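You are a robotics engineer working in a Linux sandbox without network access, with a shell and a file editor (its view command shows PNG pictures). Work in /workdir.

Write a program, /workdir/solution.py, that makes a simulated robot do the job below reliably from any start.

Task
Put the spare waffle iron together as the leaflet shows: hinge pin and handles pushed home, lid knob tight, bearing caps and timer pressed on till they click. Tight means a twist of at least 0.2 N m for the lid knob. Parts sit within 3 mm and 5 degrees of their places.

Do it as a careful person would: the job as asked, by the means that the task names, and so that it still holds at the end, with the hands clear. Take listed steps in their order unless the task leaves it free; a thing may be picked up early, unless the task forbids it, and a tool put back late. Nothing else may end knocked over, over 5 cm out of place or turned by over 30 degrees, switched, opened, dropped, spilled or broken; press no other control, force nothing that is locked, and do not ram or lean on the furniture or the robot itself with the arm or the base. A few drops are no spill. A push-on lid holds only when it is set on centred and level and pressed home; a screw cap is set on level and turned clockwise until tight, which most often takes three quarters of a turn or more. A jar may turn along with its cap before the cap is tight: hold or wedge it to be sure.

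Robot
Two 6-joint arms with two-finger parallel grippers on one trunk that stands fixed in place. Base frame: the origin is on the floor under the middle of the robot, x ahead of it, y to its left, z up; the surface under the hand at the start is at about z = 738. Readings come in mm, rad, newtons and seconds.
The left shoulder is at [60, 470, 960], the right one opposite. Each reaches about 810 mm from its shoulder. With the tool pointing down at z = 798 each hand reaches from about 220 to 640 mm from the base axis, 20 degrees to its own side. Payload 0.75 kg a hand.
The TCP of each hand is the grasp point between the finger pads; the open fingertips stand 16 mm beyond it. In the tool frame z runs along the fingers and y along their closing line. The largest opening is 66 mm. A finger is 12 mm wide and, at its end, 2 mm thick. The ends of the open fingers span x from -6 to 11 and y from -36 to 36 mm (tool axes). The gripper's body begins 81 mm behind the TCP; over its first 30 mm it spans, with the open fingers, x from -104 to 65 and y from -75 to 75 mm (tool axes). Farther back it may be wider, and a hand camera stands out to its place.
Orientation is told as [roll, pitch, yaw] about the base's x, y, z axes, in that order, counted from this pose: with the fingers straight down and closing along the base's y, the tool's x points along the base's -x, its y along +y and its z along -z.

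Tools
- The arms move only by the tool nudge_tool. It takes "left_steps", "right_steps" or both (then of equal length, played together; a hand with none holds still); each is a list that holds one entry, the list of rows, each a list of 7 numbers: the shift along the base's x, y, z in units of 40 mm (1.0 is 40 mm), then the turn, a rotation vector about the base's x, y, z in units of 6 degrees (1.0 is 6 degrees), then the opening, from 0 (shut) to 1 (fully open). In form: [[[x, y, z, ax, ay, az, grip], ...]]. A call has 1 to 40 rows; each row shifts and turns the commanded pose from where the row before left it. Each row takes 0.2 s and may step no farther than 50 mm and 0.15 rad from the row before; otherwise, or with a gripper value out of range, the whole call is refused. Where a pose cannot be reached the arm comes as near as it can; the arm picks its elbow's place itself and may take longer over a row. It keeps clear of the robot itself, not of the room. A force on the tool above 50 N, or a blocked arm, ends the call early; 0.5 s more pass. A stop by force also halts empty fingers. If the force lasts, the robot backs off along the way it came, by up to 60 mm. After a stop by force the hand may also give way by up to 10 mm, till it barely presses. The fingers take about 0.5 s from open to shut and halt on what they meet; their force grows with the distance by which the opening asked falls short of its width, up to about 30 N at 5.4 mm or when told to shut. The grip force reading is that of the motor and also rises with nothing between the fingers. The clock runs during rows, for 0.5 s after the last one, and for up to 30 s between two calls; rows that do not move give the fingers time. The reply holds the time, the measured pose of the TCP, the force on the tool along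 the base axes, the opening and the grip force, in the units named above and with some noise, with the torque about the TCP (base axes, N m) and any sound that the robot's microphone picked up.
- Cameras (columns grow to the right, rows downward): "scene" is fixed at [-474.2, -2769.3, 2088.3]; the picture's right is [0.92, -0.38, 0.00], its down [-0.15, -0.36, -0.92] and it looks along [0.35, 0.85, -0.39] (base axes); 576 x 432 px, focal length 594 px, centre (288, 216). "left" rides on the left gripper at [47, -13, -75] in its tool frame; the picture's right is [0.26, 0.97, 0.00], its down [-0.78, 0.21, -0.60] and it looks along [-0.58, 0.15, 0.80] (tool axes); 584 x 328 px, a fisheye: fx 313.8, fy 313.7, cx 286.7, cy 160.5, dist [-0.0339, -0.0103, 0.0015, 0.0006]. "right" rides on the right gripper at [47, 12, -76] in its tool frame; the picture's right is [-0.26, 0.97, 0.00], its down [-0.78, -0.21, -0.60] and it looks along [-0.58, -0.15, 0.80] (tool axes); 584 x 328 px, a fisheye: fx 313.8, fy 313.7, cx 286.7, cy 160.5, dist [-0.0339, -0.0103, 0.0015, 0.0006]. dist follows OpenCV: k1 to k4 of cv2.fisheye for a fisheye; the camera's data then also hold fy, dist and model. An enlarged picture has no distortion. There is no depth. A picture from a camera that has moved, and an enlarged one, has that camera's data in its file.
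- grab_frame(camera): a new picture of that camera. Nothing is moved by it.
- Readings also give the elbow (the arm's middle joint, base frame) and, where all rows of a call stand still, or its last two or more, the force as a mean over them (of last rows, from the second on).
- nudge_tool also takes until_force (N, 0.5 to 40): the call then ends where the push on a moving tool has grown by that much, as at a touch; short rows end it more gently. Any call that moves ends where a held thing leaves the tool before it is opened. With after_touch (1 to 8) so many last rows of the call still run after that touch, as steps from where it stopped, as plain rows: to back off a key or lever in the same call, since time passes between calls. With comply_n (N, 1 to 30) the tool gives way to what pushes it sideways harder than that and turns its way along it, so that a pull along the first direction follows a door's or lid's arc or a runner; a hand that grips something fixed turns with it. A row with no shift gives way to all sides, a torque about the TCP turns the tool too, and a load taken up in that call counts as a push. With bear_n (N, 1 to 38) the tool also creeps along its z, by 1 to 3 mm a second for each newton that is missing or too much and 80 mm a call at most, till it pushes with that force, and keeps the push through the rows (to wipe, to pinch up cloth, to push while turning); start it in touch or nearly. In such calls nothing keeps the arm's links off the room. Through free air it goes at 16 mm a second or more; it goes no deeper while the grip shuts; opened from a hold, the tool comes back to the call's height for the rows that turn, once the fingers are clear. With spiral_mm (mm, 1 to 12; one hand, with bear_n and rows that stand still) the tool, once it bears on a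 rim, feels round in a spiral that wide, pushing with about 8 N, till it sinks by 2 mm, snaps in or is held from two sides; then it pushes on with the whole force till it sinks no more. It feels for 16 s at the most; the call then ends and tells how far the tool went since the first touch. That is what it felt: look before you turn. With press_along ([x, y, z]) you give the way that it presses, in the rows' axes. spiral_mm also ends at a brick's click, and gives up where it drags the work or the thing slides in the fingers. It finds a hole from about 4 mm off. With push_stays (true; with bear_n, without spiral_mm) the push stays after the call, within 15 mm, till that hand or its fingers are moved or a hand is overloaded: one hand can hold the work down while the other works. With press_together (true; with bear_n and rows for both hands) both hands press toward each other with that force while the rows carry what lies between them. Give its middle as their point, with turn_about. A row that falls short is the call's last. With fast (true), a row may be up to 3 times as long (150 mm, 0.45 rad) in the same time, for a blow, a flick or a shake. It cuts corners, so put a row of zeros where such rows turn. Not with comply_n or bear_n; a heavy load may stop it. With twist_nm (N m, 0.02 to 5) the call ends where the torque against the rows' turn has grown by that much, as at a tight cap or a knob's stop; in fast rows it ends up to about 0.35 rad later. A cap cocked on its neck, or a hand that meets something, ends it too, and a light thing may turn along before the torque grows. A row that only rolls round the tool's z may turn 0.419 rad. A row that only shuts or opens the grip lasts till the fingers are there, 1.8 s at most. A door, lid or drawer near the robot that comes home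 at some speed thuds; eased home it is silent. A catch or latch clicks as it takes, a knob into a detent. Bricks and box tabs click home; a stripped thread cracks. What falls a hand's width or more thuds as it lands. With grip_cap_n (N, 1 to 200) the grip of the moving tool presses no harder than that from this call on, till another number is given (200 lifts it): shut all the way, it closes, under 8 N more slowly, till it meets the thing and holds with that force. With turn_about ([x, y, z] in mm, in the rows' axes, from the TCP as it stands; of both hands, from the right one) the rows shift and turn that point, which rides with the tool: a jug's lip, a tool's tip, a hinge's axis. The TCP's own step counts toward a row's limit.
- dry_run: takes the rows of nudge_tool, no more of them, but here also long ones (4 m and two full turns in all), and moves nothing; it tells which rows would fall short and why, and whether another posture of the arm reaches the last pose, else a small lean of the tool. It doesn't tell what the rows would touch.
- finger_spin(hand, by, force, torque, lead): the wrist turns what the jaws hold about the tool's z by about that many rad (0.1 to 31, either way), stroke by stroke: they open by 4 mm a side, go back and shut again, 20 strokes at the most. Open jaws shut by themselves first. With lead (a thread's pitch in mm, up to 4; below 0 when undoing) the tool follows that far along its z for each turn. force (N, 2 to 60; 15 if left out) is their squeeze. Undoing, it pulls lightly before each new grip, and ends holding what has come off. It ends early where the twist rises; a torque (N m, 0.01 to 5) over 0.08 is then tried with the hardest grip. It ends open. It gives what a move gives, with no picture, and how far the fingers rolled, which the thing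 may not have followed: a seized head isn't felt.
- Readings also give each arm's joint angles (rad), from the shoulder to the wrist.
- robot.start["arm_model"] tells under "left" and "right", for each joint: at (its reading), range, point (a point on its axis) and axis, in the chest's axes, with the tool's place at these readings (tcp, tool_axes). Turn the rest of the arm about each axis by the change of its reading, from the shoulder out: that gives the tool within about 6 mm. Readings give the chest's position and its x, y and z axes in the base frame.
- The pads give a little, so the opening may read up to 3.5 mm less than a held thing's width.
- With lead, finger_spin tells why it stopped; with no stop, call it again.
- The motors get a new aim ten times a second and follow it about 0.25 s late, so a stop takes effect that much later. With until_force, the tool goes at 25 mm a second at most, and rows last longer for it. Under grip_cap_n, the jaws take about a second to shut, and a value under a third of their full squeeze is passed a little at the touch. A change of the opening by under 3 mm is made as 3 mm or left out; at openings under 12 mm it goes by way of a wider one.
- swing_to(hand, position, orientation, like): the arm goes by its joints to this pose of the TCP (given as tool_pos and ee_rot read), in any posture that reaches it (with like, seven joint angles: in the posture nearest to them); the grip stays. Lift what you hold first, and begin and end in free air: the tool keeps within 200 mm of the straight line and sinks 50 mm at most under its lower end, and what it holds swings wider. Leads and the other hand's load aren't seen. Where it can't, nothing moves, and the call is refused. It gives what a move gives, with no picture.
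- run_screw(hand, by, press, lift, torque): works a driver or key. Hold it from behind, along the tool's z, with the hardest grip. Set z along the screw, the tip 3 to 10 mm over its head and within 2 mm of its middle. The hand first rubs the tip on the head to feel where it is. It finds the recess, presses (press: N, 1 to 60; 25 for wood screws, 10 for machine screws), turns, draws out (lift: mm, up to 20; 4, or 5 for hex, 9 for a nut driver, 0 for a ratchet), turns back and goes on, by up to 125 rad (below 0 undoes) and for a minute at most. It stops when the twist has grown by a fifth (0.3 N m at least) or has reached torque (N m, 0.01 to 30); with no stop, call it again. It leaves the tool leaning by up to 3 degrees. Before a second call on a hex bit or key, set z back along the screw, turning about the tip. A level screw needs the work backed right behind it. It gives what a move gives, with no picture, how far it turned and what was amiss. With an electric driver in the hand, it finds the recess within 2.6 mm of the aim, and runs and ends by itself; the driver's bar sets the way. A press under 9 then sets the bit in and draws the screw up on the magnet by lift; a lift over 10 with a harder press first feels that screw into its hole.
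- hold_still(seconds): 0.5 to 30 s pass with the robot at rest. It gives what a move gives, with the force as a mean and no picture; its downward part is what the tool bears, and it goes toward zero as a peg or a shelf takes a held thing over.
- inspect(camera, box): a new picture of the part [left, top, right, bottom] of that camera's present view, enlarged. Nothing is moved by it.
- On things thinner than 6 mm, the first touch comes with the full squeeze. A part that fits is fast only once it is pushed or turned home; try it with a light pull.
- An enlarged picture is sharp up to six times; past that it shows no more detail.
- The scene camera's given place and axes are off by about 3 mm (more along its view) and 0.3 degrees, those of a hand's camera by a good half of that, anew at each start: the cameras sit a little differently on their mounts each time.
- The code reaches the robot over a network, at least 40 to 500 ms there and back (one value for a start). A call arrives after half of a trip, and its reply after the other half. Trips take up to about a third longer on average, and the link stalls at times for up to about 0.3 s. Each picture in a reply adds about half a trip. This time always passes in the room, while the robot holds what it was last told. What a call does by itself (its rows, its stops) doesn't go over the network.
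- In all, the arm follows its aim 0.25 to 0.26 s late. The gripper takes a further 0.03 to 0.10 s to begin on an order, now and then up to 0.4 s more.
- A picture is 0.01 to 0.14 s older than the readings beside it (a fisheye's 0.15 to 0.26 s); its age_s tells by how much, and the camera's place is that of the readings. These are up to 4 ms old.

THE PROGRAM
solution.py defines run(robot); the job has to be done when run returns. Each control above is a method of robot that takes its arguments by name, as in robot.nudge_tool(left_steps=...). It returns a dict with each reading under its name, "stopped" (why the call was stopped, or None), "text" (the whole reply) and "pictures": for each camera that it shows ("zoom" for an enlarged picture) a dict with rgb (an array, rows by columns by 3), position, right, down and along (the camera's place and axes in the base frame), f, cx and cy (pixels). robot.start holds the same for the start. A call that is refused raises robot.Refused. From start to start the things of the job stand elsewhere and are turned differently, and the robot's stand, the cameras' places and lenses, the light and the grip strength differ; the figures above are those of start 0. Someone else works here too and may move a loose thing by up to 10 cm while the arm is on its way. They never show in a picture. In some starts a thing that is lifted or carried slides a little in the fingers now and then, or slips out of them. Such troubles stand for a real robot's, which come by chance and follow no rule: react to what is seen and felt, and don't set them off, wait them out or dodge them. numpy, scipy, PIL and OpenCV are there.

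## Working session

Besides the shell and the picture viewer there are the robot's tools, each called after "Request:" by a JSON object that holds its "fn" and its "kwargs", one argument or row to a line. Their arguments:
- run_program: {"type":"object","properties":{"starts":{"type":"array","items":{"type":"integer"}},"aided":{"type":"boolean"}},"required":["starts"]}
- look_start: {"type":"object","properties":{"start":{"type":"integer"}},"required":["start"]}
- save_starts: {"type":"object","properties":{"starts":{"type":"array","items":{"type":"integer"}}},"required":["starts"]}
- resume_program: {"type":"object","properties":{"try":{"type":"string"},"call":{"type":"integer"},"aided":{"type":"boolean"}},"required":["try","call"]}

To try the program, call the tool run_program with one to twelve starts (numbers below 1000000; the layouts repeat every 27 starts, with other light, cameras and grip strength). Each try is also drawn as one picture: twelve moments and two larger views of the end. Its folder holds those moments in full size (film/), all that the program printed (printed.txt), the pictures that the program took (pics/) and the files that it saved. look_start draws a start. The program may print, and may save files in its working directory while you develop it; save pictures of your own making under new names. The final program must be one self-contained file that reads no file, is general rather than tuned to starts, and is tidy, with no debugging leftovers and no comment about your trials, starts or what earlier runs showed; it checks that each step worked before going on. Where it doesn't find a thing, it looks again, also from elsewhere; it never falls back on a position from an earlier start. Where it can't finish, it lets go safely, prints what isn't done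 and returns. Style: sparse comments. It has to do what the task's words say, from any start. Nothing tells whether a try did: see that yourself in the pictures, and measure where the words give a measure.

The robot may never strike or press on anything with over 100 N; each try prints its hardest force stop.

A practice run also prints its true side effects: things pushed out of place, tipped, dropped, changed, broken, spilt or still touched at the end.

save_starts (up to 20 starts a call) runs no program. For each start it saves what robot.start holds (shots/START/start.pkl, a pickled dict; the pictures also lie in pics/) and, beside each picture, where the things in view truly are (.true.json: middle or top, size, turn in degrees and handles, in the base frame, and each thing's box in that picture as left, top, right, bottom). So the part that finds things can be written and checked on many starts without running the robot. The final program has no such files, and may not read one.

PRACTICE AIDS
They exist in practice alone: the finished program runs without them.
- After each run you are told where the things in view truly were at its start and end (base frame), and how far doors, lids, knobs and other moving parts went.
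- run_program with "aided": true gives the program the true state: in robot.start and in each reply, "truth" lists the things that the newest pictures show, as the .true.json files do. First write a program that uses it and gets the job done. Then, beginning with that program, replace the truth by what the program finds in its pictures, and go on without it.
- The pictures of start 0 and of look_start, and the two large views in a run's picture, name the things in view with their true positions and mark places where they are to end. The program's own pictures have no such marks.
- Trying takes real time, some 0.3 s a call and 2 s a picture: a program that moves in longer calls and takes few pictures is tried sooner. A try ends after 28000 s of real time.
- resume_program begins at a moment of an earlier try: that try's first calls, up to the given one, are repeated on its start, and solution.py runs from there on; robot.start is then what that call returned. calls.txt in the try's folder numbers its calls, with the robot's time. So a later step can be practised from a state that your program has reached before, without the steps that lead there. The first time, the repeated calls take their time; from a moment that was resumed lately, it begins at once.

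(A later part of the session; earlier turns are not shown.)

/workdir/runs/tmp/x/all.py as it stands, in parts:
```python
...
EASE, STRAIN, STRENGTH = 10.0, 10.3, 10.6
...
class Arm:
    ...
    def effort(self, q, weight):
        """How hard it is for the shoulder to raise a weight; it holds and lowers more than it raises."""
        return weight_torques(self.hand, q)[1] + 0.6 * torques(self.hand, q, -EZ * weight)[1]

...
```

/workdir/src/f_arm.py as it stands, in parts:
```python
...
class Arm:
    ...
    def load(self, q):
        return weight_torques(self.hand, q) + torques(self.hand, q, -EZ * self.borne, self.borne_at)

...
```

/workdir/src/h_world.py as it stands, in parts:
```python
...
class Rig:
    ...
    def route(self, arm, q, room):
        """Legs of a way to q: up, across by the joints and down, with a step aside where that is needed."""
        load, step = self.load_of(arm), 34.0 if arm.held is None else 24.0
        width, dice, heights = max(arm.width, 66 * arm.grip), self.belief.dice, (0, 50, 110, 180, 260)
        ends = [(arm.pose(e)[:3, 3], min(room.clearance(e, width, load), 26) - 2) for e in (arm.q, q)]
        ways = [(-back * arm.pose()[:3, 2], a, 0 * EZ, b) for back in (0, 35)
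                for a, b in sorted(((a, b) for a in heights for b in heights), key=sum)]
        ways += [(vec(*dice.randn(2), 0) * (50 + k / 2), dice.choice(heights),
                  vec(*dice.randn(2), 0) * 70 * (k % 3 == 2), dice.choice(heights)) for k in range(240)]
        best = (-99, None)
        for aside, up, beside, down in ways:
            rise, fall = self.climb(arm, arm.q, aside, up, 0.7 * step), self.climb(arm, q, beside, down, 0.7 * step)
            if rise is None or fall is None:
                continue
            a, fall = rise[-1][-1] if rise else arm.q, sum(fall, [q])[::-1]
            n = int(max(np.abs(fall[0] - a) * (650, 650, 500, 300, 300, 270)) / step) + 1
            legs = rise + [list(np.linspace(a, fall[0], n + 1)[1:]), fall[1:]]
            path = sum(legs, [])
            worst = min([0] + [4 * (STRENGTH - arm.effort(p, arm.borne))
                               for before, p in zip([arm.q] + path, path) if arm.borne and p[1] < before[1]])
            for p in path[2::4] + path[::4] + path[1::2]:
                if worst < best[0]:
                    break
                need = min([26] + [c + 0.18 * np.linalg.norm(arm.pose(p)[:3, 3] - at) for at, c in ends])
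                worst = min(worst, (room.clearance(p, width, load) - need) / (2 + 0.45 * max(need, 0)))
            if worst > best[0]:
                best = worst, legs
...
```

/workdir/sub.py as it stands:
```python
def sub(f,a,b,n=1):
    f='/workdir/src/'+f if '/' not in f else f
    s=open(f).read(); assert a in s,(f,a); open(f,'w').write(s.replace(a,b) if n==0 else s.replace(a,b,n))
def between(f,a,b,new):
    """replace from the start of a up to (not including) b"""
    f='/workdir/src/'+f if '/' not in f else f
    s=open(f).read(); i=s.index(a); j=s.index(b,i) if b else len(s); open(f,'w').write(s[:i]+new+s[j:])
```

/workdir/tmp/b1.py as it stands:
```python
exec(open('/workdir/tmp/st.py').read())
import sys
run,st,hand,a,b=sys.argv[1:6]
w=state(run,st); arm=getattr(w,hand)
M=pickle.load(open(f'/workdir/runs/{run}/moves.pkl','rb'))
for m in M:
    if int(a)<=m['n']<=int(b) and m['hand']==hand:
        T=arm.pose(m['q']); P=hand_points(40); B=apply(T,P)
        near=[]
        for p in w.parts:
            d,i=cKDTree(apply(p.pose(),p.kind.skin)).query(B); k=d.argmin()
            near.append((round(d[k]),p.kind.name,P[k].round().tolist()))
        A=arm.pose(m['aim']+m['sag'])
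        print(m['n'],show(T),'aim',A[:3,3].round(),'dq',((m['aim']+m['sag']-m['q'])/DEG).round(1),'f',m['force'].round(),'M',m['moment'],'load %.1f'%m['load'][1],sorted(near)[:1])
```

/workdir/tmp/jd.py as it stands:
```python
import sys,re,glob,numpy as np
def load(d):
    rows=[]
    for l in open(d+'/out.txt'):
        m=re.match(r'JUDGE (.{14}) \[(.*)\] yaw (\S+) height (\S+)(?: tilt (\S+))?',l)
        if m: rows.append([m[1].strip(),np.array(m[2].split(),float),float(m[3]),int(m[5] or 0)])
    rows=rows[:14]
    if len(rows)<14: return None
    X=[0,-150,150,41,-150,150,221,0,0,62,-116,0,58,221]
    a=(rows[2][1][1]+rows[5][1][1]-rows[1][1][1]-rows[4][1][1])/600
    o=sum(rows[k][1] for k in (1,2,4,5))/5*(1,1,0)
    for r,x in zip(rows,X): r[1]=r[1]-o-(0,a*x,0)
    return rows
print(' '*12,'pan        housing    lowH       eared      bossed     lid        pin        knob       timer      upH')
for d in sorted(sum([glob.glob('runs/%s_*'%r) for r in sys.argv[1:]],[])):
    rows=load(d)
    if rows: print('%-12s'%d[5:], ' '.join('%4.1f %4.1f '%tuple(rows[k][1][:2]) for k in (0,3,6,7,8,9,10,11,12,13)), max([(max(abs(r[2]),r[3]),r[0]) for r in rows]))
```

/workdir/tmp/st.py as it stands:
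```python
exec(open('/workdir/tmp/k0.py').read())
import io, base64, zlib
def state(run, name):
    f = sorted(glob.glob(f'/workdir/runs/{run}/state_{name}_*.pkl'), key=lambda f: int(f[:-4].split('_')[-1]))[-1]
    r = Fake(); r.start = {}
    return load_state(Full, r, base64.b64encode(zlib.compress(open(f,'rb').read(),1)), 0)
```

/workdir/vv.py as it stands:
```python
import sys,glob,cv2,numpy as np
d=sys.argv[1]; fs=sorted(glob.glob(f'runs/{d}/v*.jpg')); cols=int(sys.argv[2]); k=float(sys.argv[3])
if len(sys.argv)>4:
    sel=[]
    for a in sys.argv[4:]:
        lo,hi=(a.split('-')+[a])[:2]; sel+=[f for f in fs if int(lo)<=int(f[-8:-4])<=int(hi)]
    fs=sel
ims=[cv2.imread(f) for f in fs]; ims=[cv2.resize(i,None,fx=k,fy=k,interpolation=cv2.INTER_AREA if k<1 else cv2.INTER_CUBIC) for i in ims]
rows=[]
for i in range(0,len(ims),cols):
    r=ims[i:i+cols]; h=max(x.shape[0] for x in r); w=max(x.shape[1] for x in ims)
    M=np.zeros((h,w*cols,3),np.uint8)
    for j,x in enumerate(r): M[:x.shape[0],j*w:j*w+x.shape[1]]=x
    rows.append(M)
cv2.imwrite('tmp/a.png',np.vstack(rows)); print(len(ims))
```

```bash
cd /workdir && python tmp/b1.py 058_start63 s0 right 398 420 | cut -c1-230; awk '/#### attempt done=0 drip/{f=1} /#### attempt done=1/{f=0} f' runs/058_start63/out.txt | grep -E "== take|TROUBLE|####|!!|REPORT|drip pan  |LOST" | cut -c1-150; grep -n "^EASE\|^STRAIN\|STRENGTH =" src/*.py; rm -f tmp/a.png; python vv.py 058_start63 2 1.0 394 403 408-416 | tail -1
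```

```text
398 (583.0 -577.7 770.9 | -180.0 -0.0 145.7) aim [ 578. -578.  760.] dq [-0.2  1.1  0.2 -0.   0.1  0.1] f [-2.  0.  4.] M [0.   0.27 0.  ] load 8.9 [(15, 'drip pan', [8.0, 20.0, 16.0])]
399 (582.9 -577.8 766.1 | -179.9 -0.3 145.5) aim [ 582. -579.  758.] dq [-0.1  0.9 -0.2 -0.1 -0.2  0.4] f [-13.   3.   4.] M [-0.02  0.32  0.08] load 8.9 [(11, 'drip pan', [-2.0, 21.0, 16.0])]
400 (583.6 -577.9 765.9 | -179.8 -0.2 144.4) aim [ 582. -579.  758.] dq [-0.2  0.8 -0.1  0.  -0.2 -0.9] f [-15.   4.   4.] M [ 0.   -0.08 -0.14] load 8.9 [(11, 'drip pan', [-2.0, 21.0, 16.0])]
401 (575.7 -576.8 765.8 | -179.5 0.1 143.8) aim [ 573. -578.  769.] dq [-0.2 -0.8  0.9  0.2 -0.2 -0.7] f [18. -4. -5.] M [ 0.15  0.38 -0.12] load 8.8 [(11, 'drip pan', [-2.0, 21.0, 16.0])]
402 (574.1 -576.9 788.8 | -179.1 -0.6 143.6) aim [ 578. -579.  803.] dq [-0.2 -1.5 -0.1  0.1  0.2 -0.1] f [  6.  -1. -13.] M [-0.32 -0.11  0.01] load 10.2 [(23, 'drip pan', [8.0, 20.0, 16.0])]
404 (597.0 -676.8 811.9 | -177.9 -3.5 143.3) aim [ 597. -678.  817.] dq [-0.1 -0.6  0.1 -0.1  0.1  0.1] f [-20.   8.  -2.] M [-0.14  0.48 -0.03] load 11.4 [(60, 'drip pan', [-1.0, 22.0, 15.0])]
406 (582.9 -671.8 802.6 | -176.6 -6.6 142.8) aim [ 583. -673.  808.] dq [-0.1 -0.6  0.1 -0.1  0.1  0.1] f [-9.  3. -1.] M [-0.04  0.54 -0.03] load 11.2 [(48, 'bearing block', [8.0, -20.0, 16.0])]
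408 (574.7 -578.0 797.6 | 176.0 2.9 144.4) aim [ 577. -578.  808.] dq [-0.  -1.3  0.4  0.4 -0.1 -0.1] f [ 19.  -5. -12.] M [-0.23  0.52  0.03] load 10.0 [(33, 'bearing block', [8.0, -28.0, 3.0])]
410 (574.4 -579.7 777.3 | 170.3 -1.1 143.7) aim [ 575. -579.  772.] dq [ 0.   1.1 -0.8  0.1  0.5  0.1] f [-15.   4.  -1.] M [-0.57 -0.02  0.02] load 10.1 [(17, 'drip pan', [8.0, 20.0, 16.0])]
411 (574.5 -579.4 773.4 | 170.7 -1.8 143.8) aim [ 575. -577.  767.] dq [ 0.3  0.9 -0.5 -0.1 -0.   0.4] f [-12.   3.  -1.] M [-0.29  0.3  -0.03] load 10.2 [(15, 'drip pan', [8.0, 20.0, 16.0])]
412 (573.6 -578.5 768.0 | 170.8 -2.0 143.8) aim [ 572. -576.  760.] dq [ 0.3  0.8  0.2 -0.  -0.5  0.3] f [-8.  1. -1.] M [-0.23  0.37  0.02] load 10.2 [(12, 'drip pan', [8.0, 20.0, 16.0])]
413 (574.5 -578.8 766.5 | 170.7 -1.8 143.8) aim [ 573. -575.  756.] dq [ 0.3  1.2 -0.   0.2 -0.4  0.4] f [-8.  0.  3.] M [-0.15  0.41  0.02] load 10.2 [(12, 'drip pan', [8.0, 20.0, 16.0])]
414 (574.5 -578.8 766.5 | 170.7 -1.8 143.8) aim [ 573. -575.  756.] dq [ 0.3  1.2 -0.   0.2 -0.4  0.4] f [-7.  1.  4.] M [-0.15  0.47  0.06] load 10.2 [(12, 'drip pan', [8.0, 20.0, 16.0])]
415 (575.1 -579.0 766.4 | 170.8 -1.5 143.7) aim [ 571. -575.  754.] dq [ 0.3  1.4  0.1  0.3 -0.2  0.2] f [-2. -1.  7.] M [-0.17  0.51  0.05] load 10.2 [(12, 'drip pan', [8.0, 20.0, 16.0])]
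416 (575.2 -579.0 766.4 | 170.7 -1.6 143.7) aim [ 569. -574.  750.] dq [ 0.3  1.6  0.3  0.1 -0.3  0.3] f [-10.   1.   7.] M [-0.22  0.17  0.02] load 10.2 [(12, 'drip pan', [8.0, 20.0, 16.0])]
417 (575.2 -579.0 766.4 | 170.7 -1.5 143.7) aim [ 568. -574.  748.] dq [ 0.3  1.8  0.4  0.1 -0.2  0.3] f [ 1. -1.  8.] M [-0.15  0.64  0.13] load 10.2 [(12, 'drip pan', [8.0, 20.0, 16.0])]
418 (575.1 -578.9 766.6 | 170.7 -1.7 143.8) aim [ 577. -578.  767.] dq [ 0.1  0.1 -0.2  0.3 -0.2  0.3] f [-10.   2.  -3.] M [-0.36 -0.17 -0.04] load 8.7 [(12, 'drip pan', [8.0, 20.0, 16.0])]
419 (575.6 -577.8 766.9 | 170.4 -1.8 143.6) aim [ 577. -578.  767.] dq [ 0.1  0.1 -0.2 -0.1 -0.2  0.2] f [-3.  1. -2.] M [0.05 0.32 0.04] load 8.7 [(13, 'drip pan', [8.0, 20.0, 16.0])]
420 (575.6 -581.0 797.6 | 170.3 -1.8 143.6) aim [ 578. -585.  805.] dq [-0.3 -0.8 -0.2 -0.1  0.1  0. ] f [ 7. -2. -6.] M [0.12 0.19 0.  ] load 8.6 [(31, 'bearing block', [8.0, -29.0, -1.0])]
#### attempt done=0 drip pan c358 t676 cpu85
== take drip pan right c358 r 591 tilt 10 slant 0
    v360 r drip pan      BAD m0.37 n160 s13.5 d(6.0 1.2 -1.6 | 0.1 -0.0 -1.1) err [ 68.46 -26.47   0.64] -0.3
    v360 r drip pan      BAD m0.22 n125 s 6.2 d(11.6 -0.3 -0.7 | 0.0 -0.0 -11.4) err [ 68.46 -26.47   0.64] -0.3
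    v360 r drip pan      BAD m0.36 n 71 s15.5 d(67.8 -17.3 -1.2 | 0.1 -0.1 -15.0) err [ 68.46 -26.47   0.64] -0.3
LOST c360 drip pan
TROUBLE c360 Trouble('the drip pan is not where it was') | <lambda> do_step fit_pan lay_on install fetch take take reach_for sight
      try v364 drip pan      r0.76 GOOD m0.80 n236 s 2.2 tint 1.00 sh[1.   0.97 0.64 1.  ] f[0.78 0.77 0.8  0.73] at [ 631. -505.]  true drip pan 16 m
      try v364 drip pan      r0.47 no   m0.71 n164 s 2.8 tint 1.00 sh[0.76 0.63 0.84 0.5 ] f[0.57 0.88 0.76 0.83] at [ 557. -809.]  true bearing block
      try v364 drip pan      r0.34 no   m0.49 n206 s 8.9 tint 1.00 sh[0.55 0.82 1.   0.94] f[0.23 0.5  0.64 0.51] at [ 616. -509.]  true drip pan 3 mm
    v364 r drip pan      ok  m0.80 n236 s 2.2 d(-1.7 -10.2 -1.0 | 0.0 -0.1 0.2) err [14.03  6.23  0.7 ] 0.2
    v366 r drip pan      ok  m0.76 n261 s 4.4 d(-0.5 -0.7 -1.2 | 0.0 -0.1 0.1) err [14.42  6.48  0.67] 0.3
== take timer right c369 r 460 tilt 0 slant 0
    v371 r drip pan      ok  m0.78 n287 s 9.6 d(-1.4 0.1 -0.4 | 0.1 0.1 -0.1) err [14.66  6.24  0.63] 0.2
    v392 r drip pan      ok  m0.76 n310 s11.9 d(-1.1 -0.4 -1.2 | 0.1 -0.1 -0.1) err [15.13  6.29  0.56] 0.1
== take drip pan right c392 r 534 tilt 0 slant 0
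    v394 r drip pan      ok  m0.78 n173 s 3.9 d(1.0 -1.1 -0.7 | 0.0 -0.0 1.2) err [14.84  7.72  0.53] 1.3
    v403 r drip pan      ok  m0.82 n 50 s 2.2 d(0.3 2.1 -7.4 | 4.3 -2.9 -1.1) err [15.75  6.23 15.06] -0.3
   !! call 404 nudge_tool {'stopped': 'stopped in row 12 (right hand): the force on the tool passed its limit at 50 N (the readings are from after the
   !! call 406 nudge_tool {'stopped': 'stopped in row 3 (right hand): the force on the tool passed its limit at 50 N (the readings are from after the 
TROUBLE c407 Trouble('the right hand was stopped on its way') | <lambda> do_step fit_pan lay_on install line_up make_way travel
    v409 r drip pan      ok  m0.85 n 61 s15.8 d(-1.0 2.2 -6.5 | 5.7 4.7 1.2) err [16.26  3.8  17.59] 0.3
    v422 r drip pan      ok  m0.81 n209 s 1.6 d(0.8 -0.7 -0.7 | -0.0 -0.1 0.2) err [16.05  7.17  0.48] 0.9
== take drip pan right c424 r 528 tilt 0 slant 0
    v426 r drip pan      ok  m0.82 n125 s 6.8 d(1.3 0.3 0.0 | -0.1 0.0 0.9) err [15.33  7.67  0.44] 1.7
    v438 r drip pan      ok  m0.85 n 56 s 8.8 d(-0.0 4.3 -12.0 | 9.4 0.4 0.3) err [15.51  3.66 14.57] 0.5
    v443 r drip pan      ok  m0.77 n 81 s 6.2 d(4.1 1.6 -10.3 | 4.9 -1.7 1.5) err [12.84  2.78  0.28] 2.2
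    v444 l drip pan      ok  m0.64 n306 s14.6 d(0.6 0.1 -2.0 | -0.2 1.3 -0.2) err [13.54  2.89 -0.93] 2.3
    v447 r drip pan      ok  m0.81 n 75 s 8.1 d(-3.8 -0.6 4.5 | -2.5 0.8 -1.7) err [11.16  6.63  4.78] 0.5
    v448 l drip pan      ok  m0.72 n320 s 8.5 d(1.4 -0.7 -0.6 | -0.2 0.2 -0.1) err [10.64  5.99  4.52] 0.6
    v456 r drip pan      ok  m0.80 n 77 s 2.8 d(2.0 1.9 -2.2 | 2.5 -0.8 0.5) err [12.76  3.97 -1.92] 1.3
    v457 l drip pan      ok  m0.71 n261 s28.5 d(-1.5 -1.0 0.4 | -1.4 -0.4 -0.6) err [12.59  4.5  -2.27] 1.2
   REPORT c457 drip pan vs seat (1.7 1.9 -3.3 | 2.0 -0.9 0.3) truth [345.0, -137.0, 772.0] z[754.0, 790.0] yaw -94.0 tilt 1
    v465 r drip pan      ok  m0.78 n 71 s 3.6 d(-0.8 0.4 5.7 | -1.3 0.6 -0.6) err [12.99  5.79  1.97] 0.9
    v466 l drip pan      ok  m0.73 n268 s16.0 d(-0.0 -1.8 -2.7 | -0.7 0.6 0.0) err [11.84  6.31 -0.33] 1.1
   REPORT c466 drip pan vs seat (-0.7 0.2 -0.3 | 0.5 0.5 0.4) truth [344.0, -136.0, 771.0] z[755.0, 788.0] yaw -94.0 tilt 0
    v471 r drip pan      ok  m0.82 n205 s 2.7 d(1.0 2.1 1.4 | 0.9 -0.7 0.4) err [11.96  4.24  2.15] 0.5
    v472 l drip pan      ok  m0.73 n294 s21.4 d(-1.0 -1.4 -2.8 | -0.9 1.1 0.3) err [11.1   5.16  0.11] 0.5
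   REPORT c472 drip pan vs seat (-0.5 0.8 -0.8 | 0.3 0.1 0.2) truth [345.0, -135.0, 770.0] z[754.0, 786.0] yaw -94.0 tilt 0
    v474 r drip pan      ok  m0.67 n406 s 7.9 d(-0.9 -0.2 0.1 | -0.2 0.2 0.6) err [10.67  5.36  0.93] 1.2
    v475 l drip pan      ok  m0.75 n284 s 2.1 d(0.1 0.1 -1.6 | -0.0 0.6 -0.3) err [10.73  5.31 -0.49] 1.0
    v476 r drip pan      ok  m0.75 n391 s 6.0 d(-0.6 -0.4 0.4 | -0.4 0.0 0.1) err [10.47  5.62 -0.11] 1.1
   REPORT c476 drip pan vs seat (-1.2 -0.5 -1.0 | -0.3 0.6 0.3) truth [345.0, -135.0, 770.0] z[754.0, 786.0] yaw -94.0 tilt 0
src/f_arm.py:8:EASE, STRAIN, STRENGTH = 10.0, 10.3, 10.6
3
```

View /workdir/tmp/a.png

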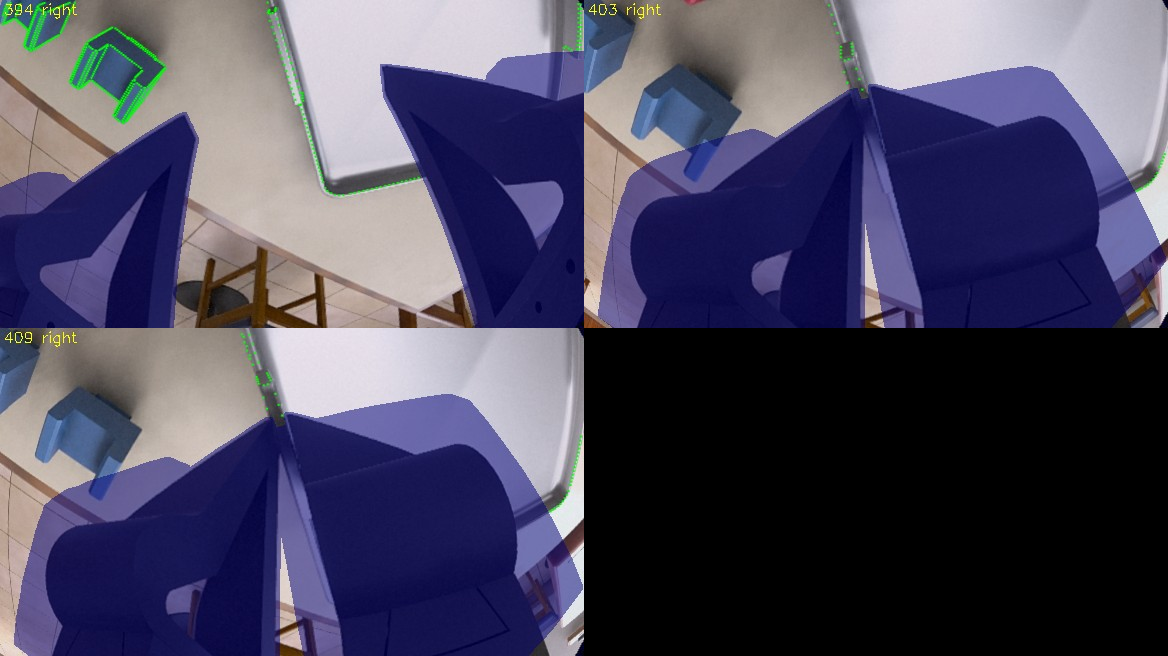

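```bash
cd /workdir && sed -n 1,135p src/f_arm.py; python - <<'E'
import pickle,numpy as np
M=pickle.load(open('/workdir/runs/058_start63/moves.pkl','rb'))
for m in M:
    if 400<=m['n']<=408: print(m['n'],m['q'].round(2),m['force'])
import glob
R=[]
for f in glob.glob('/workdir/runs/05[58]_*/moves.pkl'):
    for m in pickle.load(open(f,'rb')):
        if m['free']: R.append((m['q'][2],np.linalg.norm(m['force'])))
R=np.array(R)
for a in np.arange(0.2,1.3,0.1):
    s=R[(R[:,0]>=a)&(R[:,0]<a+0.1),1]
    if len(s): print('%.1f'%a,len(s),s.mean().round(),s.max().round())
E
```

```text
# ---------------------------------------------------------------- the arms

DRAG, DRAG_BY_LOAD = vec(0.1, 0.27, 0.1, 0.14, 0.15, 0.14) * DEG, vec(0, 0.06, 0.06, 0, 0, 0) * DEG
GIVE = vec(0.88, 0.23, 0.23, 0.85, 0.9, 3.0) * DEG
SAG = vec(0, 0.65, 0.6, 0, 0, 0)
EASE, STRAIN, STRENGTH = 10.0, 10.3, 10.6
Q_MID = vec(0.5, 0.3, 1.5, 0, 1.2, 0)
DRIFT = spread(0.45, 0.45, 0.45, 0.08, 0.08, 0.08)
FINGER = np.array([(-1.6, 0, 16), (8.5, 0, 16), (8.5, 1.3, 16), (-1.6, 1.3, 16), (18, 5, -34), (18, 25, -34),
                   (-29, 7, -60), (-29, 25, -60), (18, 7, -60), (18, 25, -60)])
KNUCKLE = np.array([(21 + 11 * np.cos(a), y, 11 * np.sin(a) - 46) for a in np.arange(12) * np.pi / 6 for y in (5, 26)]
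                   + [(x, y, -66) for x in (-28, 24) for y in (6, 30)])


def corners(x, y, z):
    return np.array([(a, b, c) for a in x for b in y for c in z], float)


def crust(points, step):
    """Points all over the convex hull of some corners."""
    found = []
    for a, b, c in points[ConvexHull(points).simplices]:
        n = int(1.5 * np.linalg.norm([b - a, c - a, c - b], axis=1).max() / step) + 1
        i, j = np.nonzero(np.add.outer(np.arange(n + 1), np.arange(n + 1)) <= n)
        found.append(a + np.outer(i / n, b - a) + np.outer(j / n, c - a))
    return thinned(np.vstack(found), step)


JAW = [FINGER, KNUCKLE, corners((-26, 22), (5, 40), (-95, -64))]
PALM = [corners((-28, 24), pm(75), (-102, -77)), corners(pm(28), pm(32), (-220, -100)),
        corners((-112, -58), pm(22), (-137, -92)), corners((-60, -28), pm(20), (-137, -105)),
        corners((25, 66), pm(26), (-102, -64))]
JAW_POINTS = np.vstack([crust(FINGER, 3.0)[crust(FINGER, 3.0)[:, 2] > -15]] + [crust(P, 9.0) for P in JAW])
PALM_POINTS = np.vstack([crust(P, 18.0) for P in PALM])
JAW_SOLIDS, PALM_SOLIDS = [hull(P) for P in JAW], [hull(P) for P in PALM]


def hand_points(width):
    jaw = JAW_POINTS + EY * width / 2
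    return np.vstack([jaw, jaw * (1, -1, 1), PALM_POINTS])


def hand_shape(width):
    s = Shape(1)
    for body in PALM_SOLIDS:
        s.solid(body)
    for body in JAW_SOLIDS:
        for k in BOTH:
            s.solid(Convex(body.n * (1, k, 1), body.d + body.n[:, 1] * width / 2))
    return s


def finger_edges(width):
    s = Shape(1.5)
    for k in BOTH:
        back, front, outer, heel, brow = [(x, k * (y + width / 2), z) for x, y, z in (
            (-1.62, -0.13, 16), (8.45, -0.13, 16), (8.45, 1.14, 16), (-23.5, 5.94, -45), (15.65, 18.96, -22))]
        s.line(front, back, (0, -k, 0), EZ, weight=3)
        s.line(back, heel, (0, -k, 0), (-1, 0, 0.15))
        s.line(outer, brow, (0, k, 0.4), (1, 0, 0.25))
    return s.done()


def from_platform(P):
    """Distances from the slab that carries the arms."""
    return np.linalg.norm(np.maximum(P[:, ::2] - (178, 838), 0), axis=1)


def from_body(hand, T):
    P = apply(T, PALM_POINTS)
    return min(from_platform(P).min(), np.linalg.norm((P - shoulder(hand))[:, :2], axis=1).min() - 35)


def read_pose(reply, hand):
    roll, pitch, yaw = reply[hand + "_ee_rot"]
    return pose(reply[hand + "_tool_pos"], rz(yaw) @ ry(pitch) @ rx(roll) @ DOWN)


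class Arm:
    """One arm: where its tool truly is, and the rows that bring it somewhere in spite of play and sag."""

    def __init__(self, hand, start, belief):
        self.hand, self.belief = hand, belief
        self.errors = np.zeros(36)
        deviation = np.r_[vec(1.5, 0.6, 0.6, 3.5, 2.5, 4) * DEG, np.full(6, 0.25 * DEG),
                          vec(0, 0.03, 0.08, 0.3, 0.3, 0) * DEG, 5, 5, 5, np.full(3, 0.35 * DEG),
                          0.8, 0.8, 0.8, np.full(3, 0.1 * DEG), np.sqrt(np.diag(DRIFT))]
        belief.add(self, np.diag(deviation ** 2))
        self.held = self.hold = self.touching = self.eased = self.watched = self.q = None
        self.borne, self.borne_at, self.slipped = 0.0, np.zeros(3), False
        self.grip, self.bias, self.side, self.pushing = 1.0, np.zeros(6), np.zeros(6), np.zeros(3)
        self.note(start)
        self.lose_track()
        self.given_mount = inv(read_pose(start, hand)) @ Camera(start["pictures"][hand]).T
        self.lens = Camera(start["pictures"][hand])
        self.eye = Body(belief, self, self.given_mount, spread(1.8, 1.8, 1.8, 0.17, 0.17, 0.17))
        self.fingers = Body(belief, self, np.eye(4), np.zeros((6, 6)))

    def note(self, reply):
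        q = np.delete(np.array(reply[self.hand + "_joint angles"], float), 2)
        finer = joints_for(self.hand, read_pose(reply, self.hand))
        if finer is not None and np.abs(finer - q).max() < 0.004:
            q = finer
        if self.q is not None:
            far, turned = gap(forward(self.hand, q), forward(self.hand, self.q))
            kept = np.exp(-far / 200 - turned / 1.5)
            self.errors[30:] *= kept
            self.belief.fade(slice(self.at.stop - 6, self.at.stop), kept, (1 - kept ** 2) * DRIFT)
        self.q = self.last = q
        self.width = reply[self.hand + "_gripper_width"]
        self.force = np.array(reply.get(self.hand + "_mean force", reply[self.hand + "_contact_force"]))

    def has_hold(self):
        return not self.slipped and self.width > max(self.hold.width - 6, 0.4 * self.hold.width)

    def load(self, q):
        return weight_torques(self.hand, q) + torques(self.hand, q, -EZ * self.borne, self.borne_at)

    def effort(self, q, weight):
        """How hard it is for the shoulder to raise a weight; it holds and lowers more than it raises."""
        return weight_torques(self.hand, q)[1] + 0.6 * torques(self.hand, q, -EZ * weight)[1]

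    def _offsets(self, q):
        e = self.errors
        return e[:6] + e[6:12] * (q - Q_MID) + e[12:18] * self.load(q)

    def _ends(self):
        S = pose(shoulder(self.hand))
        return S @ screw(self.errors[18:24]) @ inv(S), screw(self.errors[24:30] + self.errors[30:])

    def pose(self, q=None):
        q = self.q if q is None else q
        base, tool = self._ends()
400 [-0.21  0.85  1.24 -0.03  1.07  0.37] [-15.18   3.9    4.19]
401 [-0.21  0.82  1.3  -0.04  1.04  0.39] [17.81 -4.13 -4.87]
402 [-0.21  0.78  1.29 -0.04  1.11  0.39] [  5.61  -0.87 -13.38]
404 [-0.37  1.01  0.76 -0.05  1.46  0.23] [-20.4   7.5  -1.7]
406 [-0.37  1.    0.81 -0.05  1.47  0.24] [-8.8  3.  -1.3]
408 [-0.23  0.71  1.39  0.03  0.99  0.32] [ 18.84  -4.59 -11.52]
0.3 2 15.0 17.0
0.4 30 18.0 23.0
0.5 77 18.0 26.0
0.6 116 17.0 30.0
0.7 233 17.0 30.0
0.8 468 15.0 28.0
0.9 745 12.0 28.0
1.0 692 11.0 28.0
1.1 526 11.0 25.0
1.2 564 10.0 22.0
```

```bash
cd /workdir && cat > tmp/p.py <<'E'
from sub import *
sub('h_world.py','''        best = (-99, None)
''','''        best, strength = (-99, None), max(STRENGTH, arm.effort(arm.q, arm.borne))
''')
sub('h_world.py','[4 * (STRENGTH - arm.effort(p, arm.borne))','[10 * (strength - arm.effort(p, arm.borne))')
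E
PYTHONPATH=. python tmp/p.py; python tmp/jd.py 058 | cut -c1-220; for s in 61 66; do echo == $s; awk '/#### attempt done=14/{f=1} f' runs/058_start$s/out.txt | grep -E "REPORT.*pin|TROUBLE|####|!!|JUDGE hinge" | cut -c1-150; done
```

```text
             pan        housing    lowH       eared      bossed     lid        pin        knob       timer      upH
058_start54   0.1  0.1  -0.9 -0.0  -0.5  1.6  -0.9  0.1  -1.9  1.2  399.4 41.0  661.6 -12.0  2002.4 -8.7  191.0 120.2  -0.5  1.6  (180, 'lid knob')
058_start58   0.0  0.7  -0.9  0.0  -0.2 -0.3  -1.1 -0.2  -0.2 -1.3  -1.3  0.1  -0.7  0.1  -0.2 -1.3  -0.6 -0.5  -1.2 -0.2  (1.0, 'hinge pin')
058_start59   0.7 -0.5  -1.3  0.4  -0.9  1.8  -0.4  0.4  -0.4  0.4  -0.7  1.0  -0.6 -2.3  -0.4  0.4  -1.0  0.7  -0.9  2.8  (1, 'timer')
058_start60  -0.2 -0.0  -1.1 -0.6  -1.0 -1.3  -2.2 -0.1  -2.2 -1.1  -2.6 -0.9  -1.8 -0.1  -2.2 -1.1  -1.9 -1.0  -2.0 -2.3  (1, 'hinge pin')
058_start61   0.0  0.8   1.0  1.0   1.1  2.6   0.0  0.8  -1.0  0.8   0.5  0.6   0.7 -1.0  -1.0  0.8   0.3  0.7   0.1  1.6  (1.0, 'timer')
058_start62  -1.1  0.6  -0.8  0.7  -0.7  3.1  -1.0 -0.4  -2.1  0.4  -2.2  1.2  -1.3 -1.0  -2.1  0.4  -1.4  0.7  -1.7  3.0  (4, 'hinge pin')
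058_start63  -0.9 -0.3  -0.9  0.4   1.5  1.5  -1.9 -0.4  -2.9 -0.4  102.7  4.1  576.2 142.2  160.6 155.4  241.8 161.9   1.5  1.5  (180.0, 'hinge pin')
058_start64   0.6 -1.3  -1.4 -0.9  -1.3 -2.2  -2.4 -0.2  -2.3  0.8  -1.8 -0.8  -1.9  1.5  -2.3  0.8  -1.1 -0.6  -1.3 -2.2  (1.0, 'timer')
058_start65  -0.2  1.4  -0.7  0.9  -0.7 -1.7  -1.2  1.3  -2.0  0.2  -1.9 -0.3  -1.6  2.4  -2.0  0.2  -1.1 -0.9  -1.6 -2.8  (2, 'hinge pin')
058_start66   0.0  0.4  -1.0 -0.6  -1.0 -2.7  -1.0 -1.6  -1.0 -0.6  -1.5 -1.0  -1.2  0.0  -1.0 -0.6  -0.8 -1.9  -1.0 -3.7  (1.0, 'timer')
058_start68  -0.1  1.0   0.3  0.8   1.0  0.9   0.0  0.0  -0.1  1.0   1.0  0.8   0.8 -1.2  -0.1  1.0   0.8  0.2   1.0  0.9  (3, 'hinge pin')
058_start69  -0.2 -1.2  -1.1 -1.2  -0.5 -1.7  -0.2 -1.2  -0.2 -1.2  -1.5 -0.6  -0.6 -1.0  -0.2 -1.2  -0.8  0.1  -1.7  0.3  (1.0, 'timer')
== 61
#### attempt done=14 frame c1274 t2465 cpu217
#### attempt done=14 frame c1277 t2470 cpu218
#### attempt done=14 frame c1280 t2475 cpu219
#### attempt done=14 frame c1299 t2512 cpu221
   REPORT c1302 hinge pin vs seat (-1.5 -0.8 -0.0 | 0.9 9.1 0.5) truth [355.0, -7.0, 882.0] z[870.0, 895.0] yaw -88.0 tilt 7
   REPORT c1318 hinge pin vs seat (-0.0 -2.0 -0.0 | -1.7 1.8 1.5) truth [354.0, -8.0, 882.0] z[871.0, 893.0] yaw -88.0 tilt 1
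   REPORT c1336 hinge pin vs seat (-0.0 -1.1 -0.1 | -2.0 4.4 -0.6) truth [356.0, -8.0, 882.0] z[870.0, 895.0] yaw -88.0 tilt 8
   REPORT c1339 hinge pin vs seat (-1.2 0.6 -0.1 | -1.1 7.8 1.3) truth [356.0, -8.0, 882.0] z[870.0, 895.0] yaw -88.0 tilt 8
   REPORT c1355 hinge pin vs seat (-0.4 -2.1 0.0 | -1.7 2.9 0.9) truth [355.0, -8.0, 882.0] z[871.0, 894.0] yaw -88.0 tilt 3
   REPORT c1371 hinge pin vs seat (-1.2 -2.0 -0.1 | 1.5 8.0 0.3) truth [353.0, -9.0, 882.0] z[870.0, 894.0] yaw -88.0 tilt 6
   REPORT c1389 hinge pin vs seat (-0.0 -2.8 -0.0 | -1.7 1.4 1.0) truth [354.0, -9.0, 882.0] z[871.0, 893.0] yaw -88.0 tilt 1
   REPORT c1408 hinge pin vs seat (0.4 -1.4 -0.3 | -2.4 3.0 -1.2) truth [357.0, -9.0, 882.0] z[870.0, 895.0] yaw -88.0 tilt 8
TROUBLE c1408 Trouble('the hinge pin does not lie home and level') | <lambda> recheck_pin level_pin
   REPORT c1413 hinge pin vs seat (-1.1 -0.7 -0.1 | -1.7 7.6 0.9) truth [357.0, -9.0, 882.0] z[870.0, 895.0] yaw -88.0 tilt 8
   REPORT c1433 hinge pin vs seat (0.1 -0.1 -0.1 | -1.3 1.3 1.6) truth [356.0, -9.0, 882.0] z[871.0, 893.0] yaw -88.0 tilt 1
JUDGE hinge pin      [ 0.73 -0.99 -2.  ] yaw 1.0 height 22.0 tilt 1
== 66
#### attempt done=14 frame c1100 t2097 cpu221
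#### attempt done=14 frame c1103 t2103 cpu222
#### attempt done=14 frame c1106 t2106 cpu223
#### attempt done=14 frame c1128 t2145 cpu225
   REPORT c1131 hinge pin vs seat (-1.1 0.1 -0.0 | -1.7 7.7 1.4) truth [364.0, -15.0, 892.0] z[880.0, 904.0] yaw -89.0 tilt 8
   REPORT c1149 hinge pin vs seat (-0.5 -2.4 0.0 | -1.4 3.6 0.9) truth [362.0, -15.0, 892.0] z[881.0, 904.0] yaw -89.0 tilt 3
   REPORT c1169 hinge pin vs seat (-0.4 -1.0 -0.3 | 0.9 3.0 0.7) truth [363.0, -15.0, 892.0] z[881.0, 903.0] yaw -89.0 tilt 1
   REPORT c1186 hinge pin vs seat (-0.9 -1.6 0.0 | -0.8 6.5 1.4) truth [362.0, -15.0, 892.0] z[880.0, 904.0] yaw -89.0 tilt 6
   REPORT c1204 hinge pin vs seat (-0.1 -1.7 0.1 | -2.4 1.1 0.7) truth [362.0, -15.0, 892.0] z[881.0, 903.0] yaw -89.0 tilt 1
   REPORT c1223 hinge pin vs seat (-0.3 -1.1 -0.1 | -1.4 4.4 -0.7) truth [365.0, -15.0, 892.0] z[880.0, 904.0] yaw -89.0 tilt 8
   REPORT c1226 hinge pin vs seat (-1.2 -1.1 -0.0 | -1.6 6.9 0.4) truth [365.0, -15.0, 892.0] z[880.0, 904.0] yaw -89.0 tilt 8
TROUBLE c1243 Trouble('the hinge pin does not lie home and level') | <lambda> recheck_pin level_pin
   REPORT c1248 hinge pin vs seat (0.2 -0.4 -0.1 | -0.6 0.7 1.1) truth [364.0, -15.0, 892.0] z[881.0, 903.0] yaw -89.0 tilt 1
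JUDGE hinge pin      [-1.24  0.04 -2.  ] yaw 0.0 height 22.0 tilt 1
```

```bash
cd /workdir && awk '/#### attempt done=12/{f=1} /#### attempt done=13/{f=0} f' runs/058_start59/out.txt | grep -E "REPORT|TROUBLE|####|!!|== take|held" | cut -c1-150; echo; awk '/#### attempt done=3/{f=1} /#### attempt done=4/{f=0} f' runs/058_start68/out.txt | grep -E "REPORT|TROUBLE|####|!!|== take|held|LOST|GOOD" | cut -c1-250
```

```text
#### attempt done=12 timer c1084 t2225 cpu207
== take timer right c1084 r 676 tilt 40 slant 0
   held w47.1 (0.1 -0.1 -1.5 | -0.2 0.2 0.0)
   !! call 1375 nudge_tool {'heard': 'snap'}
TROUBLE c1444 Trouble('the timer does not go in') | <lambda> do_step fit_clip plug_in install
   !! call 1446 nudge_tool {'heard': 'pop'}
== take timer right c1460 r 586 tilt 0 slant 0
   held w35.1 (-0.3 0.2 -0.9 | 0.4 -0.3 -0.4)
   REPORT c1591 timer vs seat (0.5 -1.1 4.8 | -0.2 0.2 -0.2) truth [436.0, -200.0, 937.0] z[926.0, 948.0] yaw -92.0 tilt 2
   REPORT c1597 timer vs seat (-0.2 -1.2 5.0 | -1.4 0.1 -0.7) truth [436.0, -200.0, 937.0] z[926.0, 948.0] yaw -92.0 tilt 2
   !! call 1608 nudge_tool {'heard': 'snap'}

#### attempt done=3 housing c487 t1139 cpu122
   !! call 505 nudge_tool {'stopped': 'stopped in row 22 (left hand): the held thing left the tool; the commanded pose is now the measured one'}
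   !! call 525 nudge_tool {'right hand out of reach, approached as far as the arm can': "row 28 (row 28: the arm would meet the robot's body; short by 3.0 mm and 0.0 rad)"}
   !! call 537 nudge_tool {'right hand out of reach, approached as far as the arm can': "row 1 (row 1: the arm would meet the robot's body; short by 4.0 mm and 0.0 rad)"}
   !! call 546 nudge_tool {'right hand out of reach, approached as far as the arm can': "row 3 (row 3: the arm would meet the robot's body; short by 4.0 mm and 0.0 rad)"}
   !! call 548 nudge_tool {'right hand out of reach, approached as far as the arm can': "row 1 (row 1: the arm would meet the robot's body; short by 9.0 mm and 0.0 rad)"}
LOST c548 housing
TROUBLE c548 Trouble('the hands were stopped with the housing') | <lambda> do_step fit_housing bring_by_both bring_down carry
      try v566 housing       r0.69 GOOD m0.64 n149 s 2.4 tint 1.00 sh[1.   0.55 0.84 1.  ] f[0.61 0.62 0.67 0.65] at [424. 280.]  true housing 5 mm 1 deg
LOST c575 housing
      try v575 housing       r0.62 GOOD m0.58 n150 s 0.2 tint 1.00 sh[0.8  1.   0.66 0.42] f[0.6  0.61 0.61 0.59] at [426. 276.]  true housing 1 mm 1 deg
   REPORT c620 housing vs seat (-0.1 0.7 0.4 | 0.0 0.1 -0.2) truth [344.0, -174.0, 866.0] z[840.0, 892.0] yaw -98.0 tilt 0
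   REPORT c630 housing vs seat (0.1 0.3 -0.1 | 0.1 -0.2 0.2) truth [343.0, -174.0, 866.0] z[841.0, 890.0] yaw -98.0 tilt 0
```

```bash
cd /workdir && awk '/#### attempt done=12/{f=1} /TROUBLE c1444/{f=0} f' runs/058_start59/out.txt | grep -E "timer|adv|!!" | cut -c1-140 > tmp/t.txt; head -32 tmp/t.txt; echo ...; grep -n "call 1375" -B8 -A10 tmp/t.txt; rm -f tmp/a.png; python vv.py 058_start59 4 1.0 1095-1118 | tail -1
```

```text
#### attempt done=12 timer c1084 t2225 cpu207
== take timer right c1084 r 676 tilt 40 slant 0
    v1086 r timer         ok  m0.80 n192 s 2.0 d(-0.1 0.1 0.1 | -0.1 -0.0 -0.3) err [ 1.43  5.08 -0.39] 0.6
      adv c1091 r F0.0 left 1.0 off (-0.6 0.4 0.7 | -0.0 0.2 0.2) w61.6 f[3. 2. 2.] dq[-0.3  1.  -0.4  0.1  0.2 -0.4]
      adv c1092 r F0.0 left -0.1 off (-0.7 -1.2 -0.1 | -0.1 0.3 0.0) w61.6 f[-17.  -4.   5.] dq[-0.2  1.3 -0.8 -0.1  0.1 -0.2]
    v1096 r timer         ok  m0.79 n214 s 1.5 d(-0.0 -1.5 0.7 | -0.5 0.2 0.0) err [0.16 5.77 0.7 ] -0.0
    v1100 r timer         ok  m0.50 n226 s 2.9 d(-0.0 1.5 0.4 | 2.0 0.2 -0.1) err [-0.61  3.31  9.06] 0.2
    v1101 l timer         BAD m0.43 n128 s 5.3 d(-0.2 -0.7 0.8 | -0.5 -0.6 -0.5) err [-0.52  3.38  8.95] 0.2
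    v1106 r timer         ok  m0.59 n217 s 9.1 d(-0.0 1.4 0.1 | 1.6 1.2 -0.2) err [-0.33  3.86  9.5 ] -0.1
    v1107 l timer         BAD m0.44 n105 s27.3 d(-0.1 -1.6 2.0 | 0.2 1.1 0.8) err [-0.08  4.07  9.41] -0.0
      adv c1109 r F0.0 left 9.1 off (0.9 -0.3 9.1 | 0.0 -0.1 -0.0) w47.1 f[-8. -7.  2.] dq[-0.2  0.7 -0.1  0.3 -0.4 -0.2]
      adv c1110 r F0.0 left 8.9 off (1.3 -0.1 8.9 | 0.2 -0.1 -0.0) w47.1 f[0. 0. 6.] dq[ 0.1  0.8  0.7 -0.2 -0.5  0.4]
      adv c1111 r F1.8 left 8.4 off (1.2 -0.3 8.4 | 0.2 0.0 -0.1) w47.1 f[1. 0. 6.] dq[ 0.2  0.8  0.9 -0.2 -0.2  0.4]
      adv c1112 r F2.0 left 8.0 off (1.0 -0.3 8.0 | 0.3 -0.1 -0.2) w47.1 f[2. 2. 7.] dq[ 0.2  0.8  0.8  0.  -0.1  0.1]
    v1115 r timer         ok  m0.64 n222 s 6.2 d(-0.2 1.0 1.3 | 4.4 1.0 1.2) err [0.95 3.55 9.76] 1.5
    v1116 l timer         ok  m0.53 n105 s17.5 d(0.3 -2.6 1.5 | -0.6 0.4 0.5) err [-1.41  3.87 10.88] 1.9
      adv c1119 r F0.0 left 10.1 off (0.4 0.9 10.1 | 0.3 -0.0 0.1) w47.1 f[-0. -1.  6.] dq[-0.1  0.8  0.6 -0.3  0.   0.3]
      adv c1120 r F1.8 left 9.6 off (0.1 0.6 9.6 | 0.3 -0.2 0.3) w47.1 f[2. 2. 8.] dq[-0.1  1.   0.5  0.1  0.3  0.2]
      adv c1121 r F2.0 left 9.4 off (0.1 0.6 9.4 | 0.3 -0.2 0.3) w47.1 f[1. 2. 8.] dq[-0.1  1.   0.6  0.1  0.3  0.2]
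      adv c1126 r F0.0 left 9.4 off (1.5 0.1 9.4 | 0.2 -0.2 0.1) w47.1 f[0. 0. 7.] dq[ 0.1  0.8  0.7 -0.2 -0.4  0.4]
      adv c1127 r F1.8 left 9.2 off (1.5 0.1 9.2 | 0.1 -0.3 0.1) w47.1 f[4. 4. 8.] dq[0.1 0.8 0.8 0.2 0.1 0.2]
      adv c1128 r F2.0 left 9.1 off (1.3 0.1 9.1 | 0.2 -0.3 0.3) w47.1 f[6. 6. 6.] dq[0.1 0.5 0.8 0.3 0.3 0.4]
      adv c1131 r F0.0 left 8.9 off (1.0 0.6 8.9 | 0.2 -0.3 0.6) w47.1 f[-5. -6.  6.] dq[-0.   0.9  0.3  0.   0.   0.6]
      adv c1132 r F1.8 left 8.9 off (0.7 0.6 8.9 | 0.1 -0.3 0.5) w47.1 f[2. 1. 6.] dq[-0.1  1.   0.7  0.3  0.2  0.5]
      adv c1133 r F2.0 left 8.8 off (0.7 0.6 8.8 | 0.1 -0.3 0.5) w47.1 f[-1. -1.  6.] dq[-0.1  0.9  0.7  0.4  0.2  0.5]
      adv c1138 r F0.0 left 8.8 off (0.8 1.9 8.8 | 0.3 0.1 0.1) w47.1 f[8. 9. 1.] dq[-0.1 -0.7  1.1 -0.6 -0.7  0.6]
      adv c1139 r F1.8 left 8.9 off (0.5 1.7 8.9 | 0.7 -0.2 0.3) w47.1 f[ 9. 11.  1.] dq[-0.1 -0.4  0.8 -0.1  0.1  0.2]
      adv c1140 r F2.0 left 8.8 off (0.0 1.1 8.8 | 0.6 -0.2 0.1) w47.1 f[ 7.  6. -2.] dq[-0.2 -0.5  0.9 -0.   0.2 -0. ]
    v1143 r timer         ok  m0.55 n221 s 2.9 d(0.0 1.0 1.0 | 3.2 -0.2 -0.1) err [-0.42  3.9  11.14] 1.4
    v1144 l timer         ok  m0.65 n101 s 5.2 d(0.3 -1.2 0.6 | -0.3 0.4 0.6) err [-1.68  4.11 11.79] 1.8
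      adv c1147 r F0.0 left 10.4 off (2.4 0.8 10.4 | -0.0 -0.3 0.7) w47.1 f[-1. -1.  6.] dq[ 0.1  0.7  0.8  0.  -0.2  1. ]
      adv c1148 r F1.8 left 10.4 off (1.2 -0.1 10.4 | -0.0 -0.2 0.4) w47.1 f[ 8.  8. -1.] dq[ 0.1 -0.4  1.   0.1  0.1  0.8]
...
132-      adv c1358 r F1.9 left 9.8 off (1.9 0.1 9.8 | 0.1 -0.4 1.1) w47.1 f[ 9.  9. 16.] dq[-1.1  1.8  1.2  0.1  0.8  1.4]
133-      adv c1359 r F2.0 left 9.8 off (1.9 0.2 9.8 | 0.1 -0.4 1.1) w47.1 f[ 7. 10. 14.] dq[-1.   1.5  1.4  0.1  0.7  1.5]
134-      adv c1364 r F0.0 left 9.7 off (0.8 0.1 9.7 | 0.1 -0.2 1.0) w47.1 f[-4.  0. 13.] dq[-1.3  1.8  0.9  0.   0.2  1.2]
135-      adv c1365 r F1.9 left 9.7 off (0.8 -0.0 9.7 | 0.1 -0.2 1.0) w47.1 f[ 2.  4. 15.] dq[-1.2  2.   1.   0.1  0.6  1.2]
136-      adv c1366 r F2.0 left 9.7 off (0.8 -0.0 9.7 | 0.1 -0.2 1.0) w47.1 f[-0.  3. 13.] dq[-1.2  1.9  1.   0.1  0.6  1.2]
137-      adv c1371 r F0.0 left 9.9 off (1.0 1.9 9.9 | 0.2 -0.3 0.9) w47.1 f[10. 11. 11.] dq[-1.6  1.2  1.1 -0.   0.5  1. ]
138-      adv c1372 r F1.9 left 9.9 off (0.8 1.8 9.9 | 0.2 -0.3 0.9) w47.1 f[12. 16.  8.] dq[-1.6  0.7  1.4  0.1  0.6  0.9]
139-      adv c1373 r F2.0 left 9.9 off (0.3 1.7 9.9 | 0.5 -0.6 1.0) w47.1 f[14. 17.  6.] dq[-1.7  0.5  1.1  0.1  1.1  0.8]
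140:   !! call 1375 nudge_tool {'heard': 'snap'}
141-    v1376 r timer         ok  m0.48 n244 s 3.3 d(-0.1 0.1 0.8 | 3.4 0.7 -0.1) err [-0.58  2.91 14.6 ] 2.4
142-    v1377 l timer         ok  m0.47 n195 s 0.8 d(0.1 0.3 -0.3 | -0.1 -0.4 -0.1) err [-0.34  2.84 14.28] 2.3
143-      adv c1380 r F0.0 left 9.2 off (2.8 -1.0 9.2 | 0.3 -0.2 0.5) w47.1 f[ 3.  6. 12.] dq[-0.9  1.7  1.1 -0.1  0.3  1.1]
144-      adv c1381 r F2.0 left 9.2 off (2.6 -1.1 9.2 | 0.3 -0.3 0.5) w47.1 f[ 9. 11. 15.] dq[-0.8  1.6  1.2  0.   0.6  1.2]
145-      adv c1382 r F2.0 left 9.2 off (2.5 -1.1 9.2 | 0.3 -0.3 0.4) w47.1 f[ 9. 10. 13.] dq[-0.7  1.5  1.3  0.   0.6  1.2]
146-      adv c1387 r F0.0 left 9.2 off (0.1 1.1 9.2 | 0.3 -0.2 0.4) w47.1 f[-4.  2.  9.] dq[-1.5  1.8  0.5 -0.1  0.4  0.6]
147-      adv c1388 r F2.0 left 9.1 off (0.1 1.0 9.1 | 0.5 -0.2 0.5) w47.1 f[ 7. 10. 16.] dq[-1.5  2.   0.8 -0.1  0.8  0.6]
148-      adv c1389 r F2.0 left 9.1 off (0.1 1.0 9.1 | 0.5 -0.2 0.5) w47.1 f[-0.  5. 13.] dq[-1.6  2.   0.7 -0.1  0.7  0.6]
149-      adv c1394 r F0.0 left 9.3 off (2.5 0.7 9.3 | 0.6 -0.2 0.5) w47.1 f[10. 12.  8.] dq[-1.1  0.9  1.2 -0.3  0.6  0.9]
150-      adv c1395 r F2.0 left 9.4 off (2.0 0.9 9.4 | 0.7 -0.3 0.5) w47.1 f[17. 17.  6.] dq[-1.   0.4  1.3 -0.3  0.9  1. ]
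7
```

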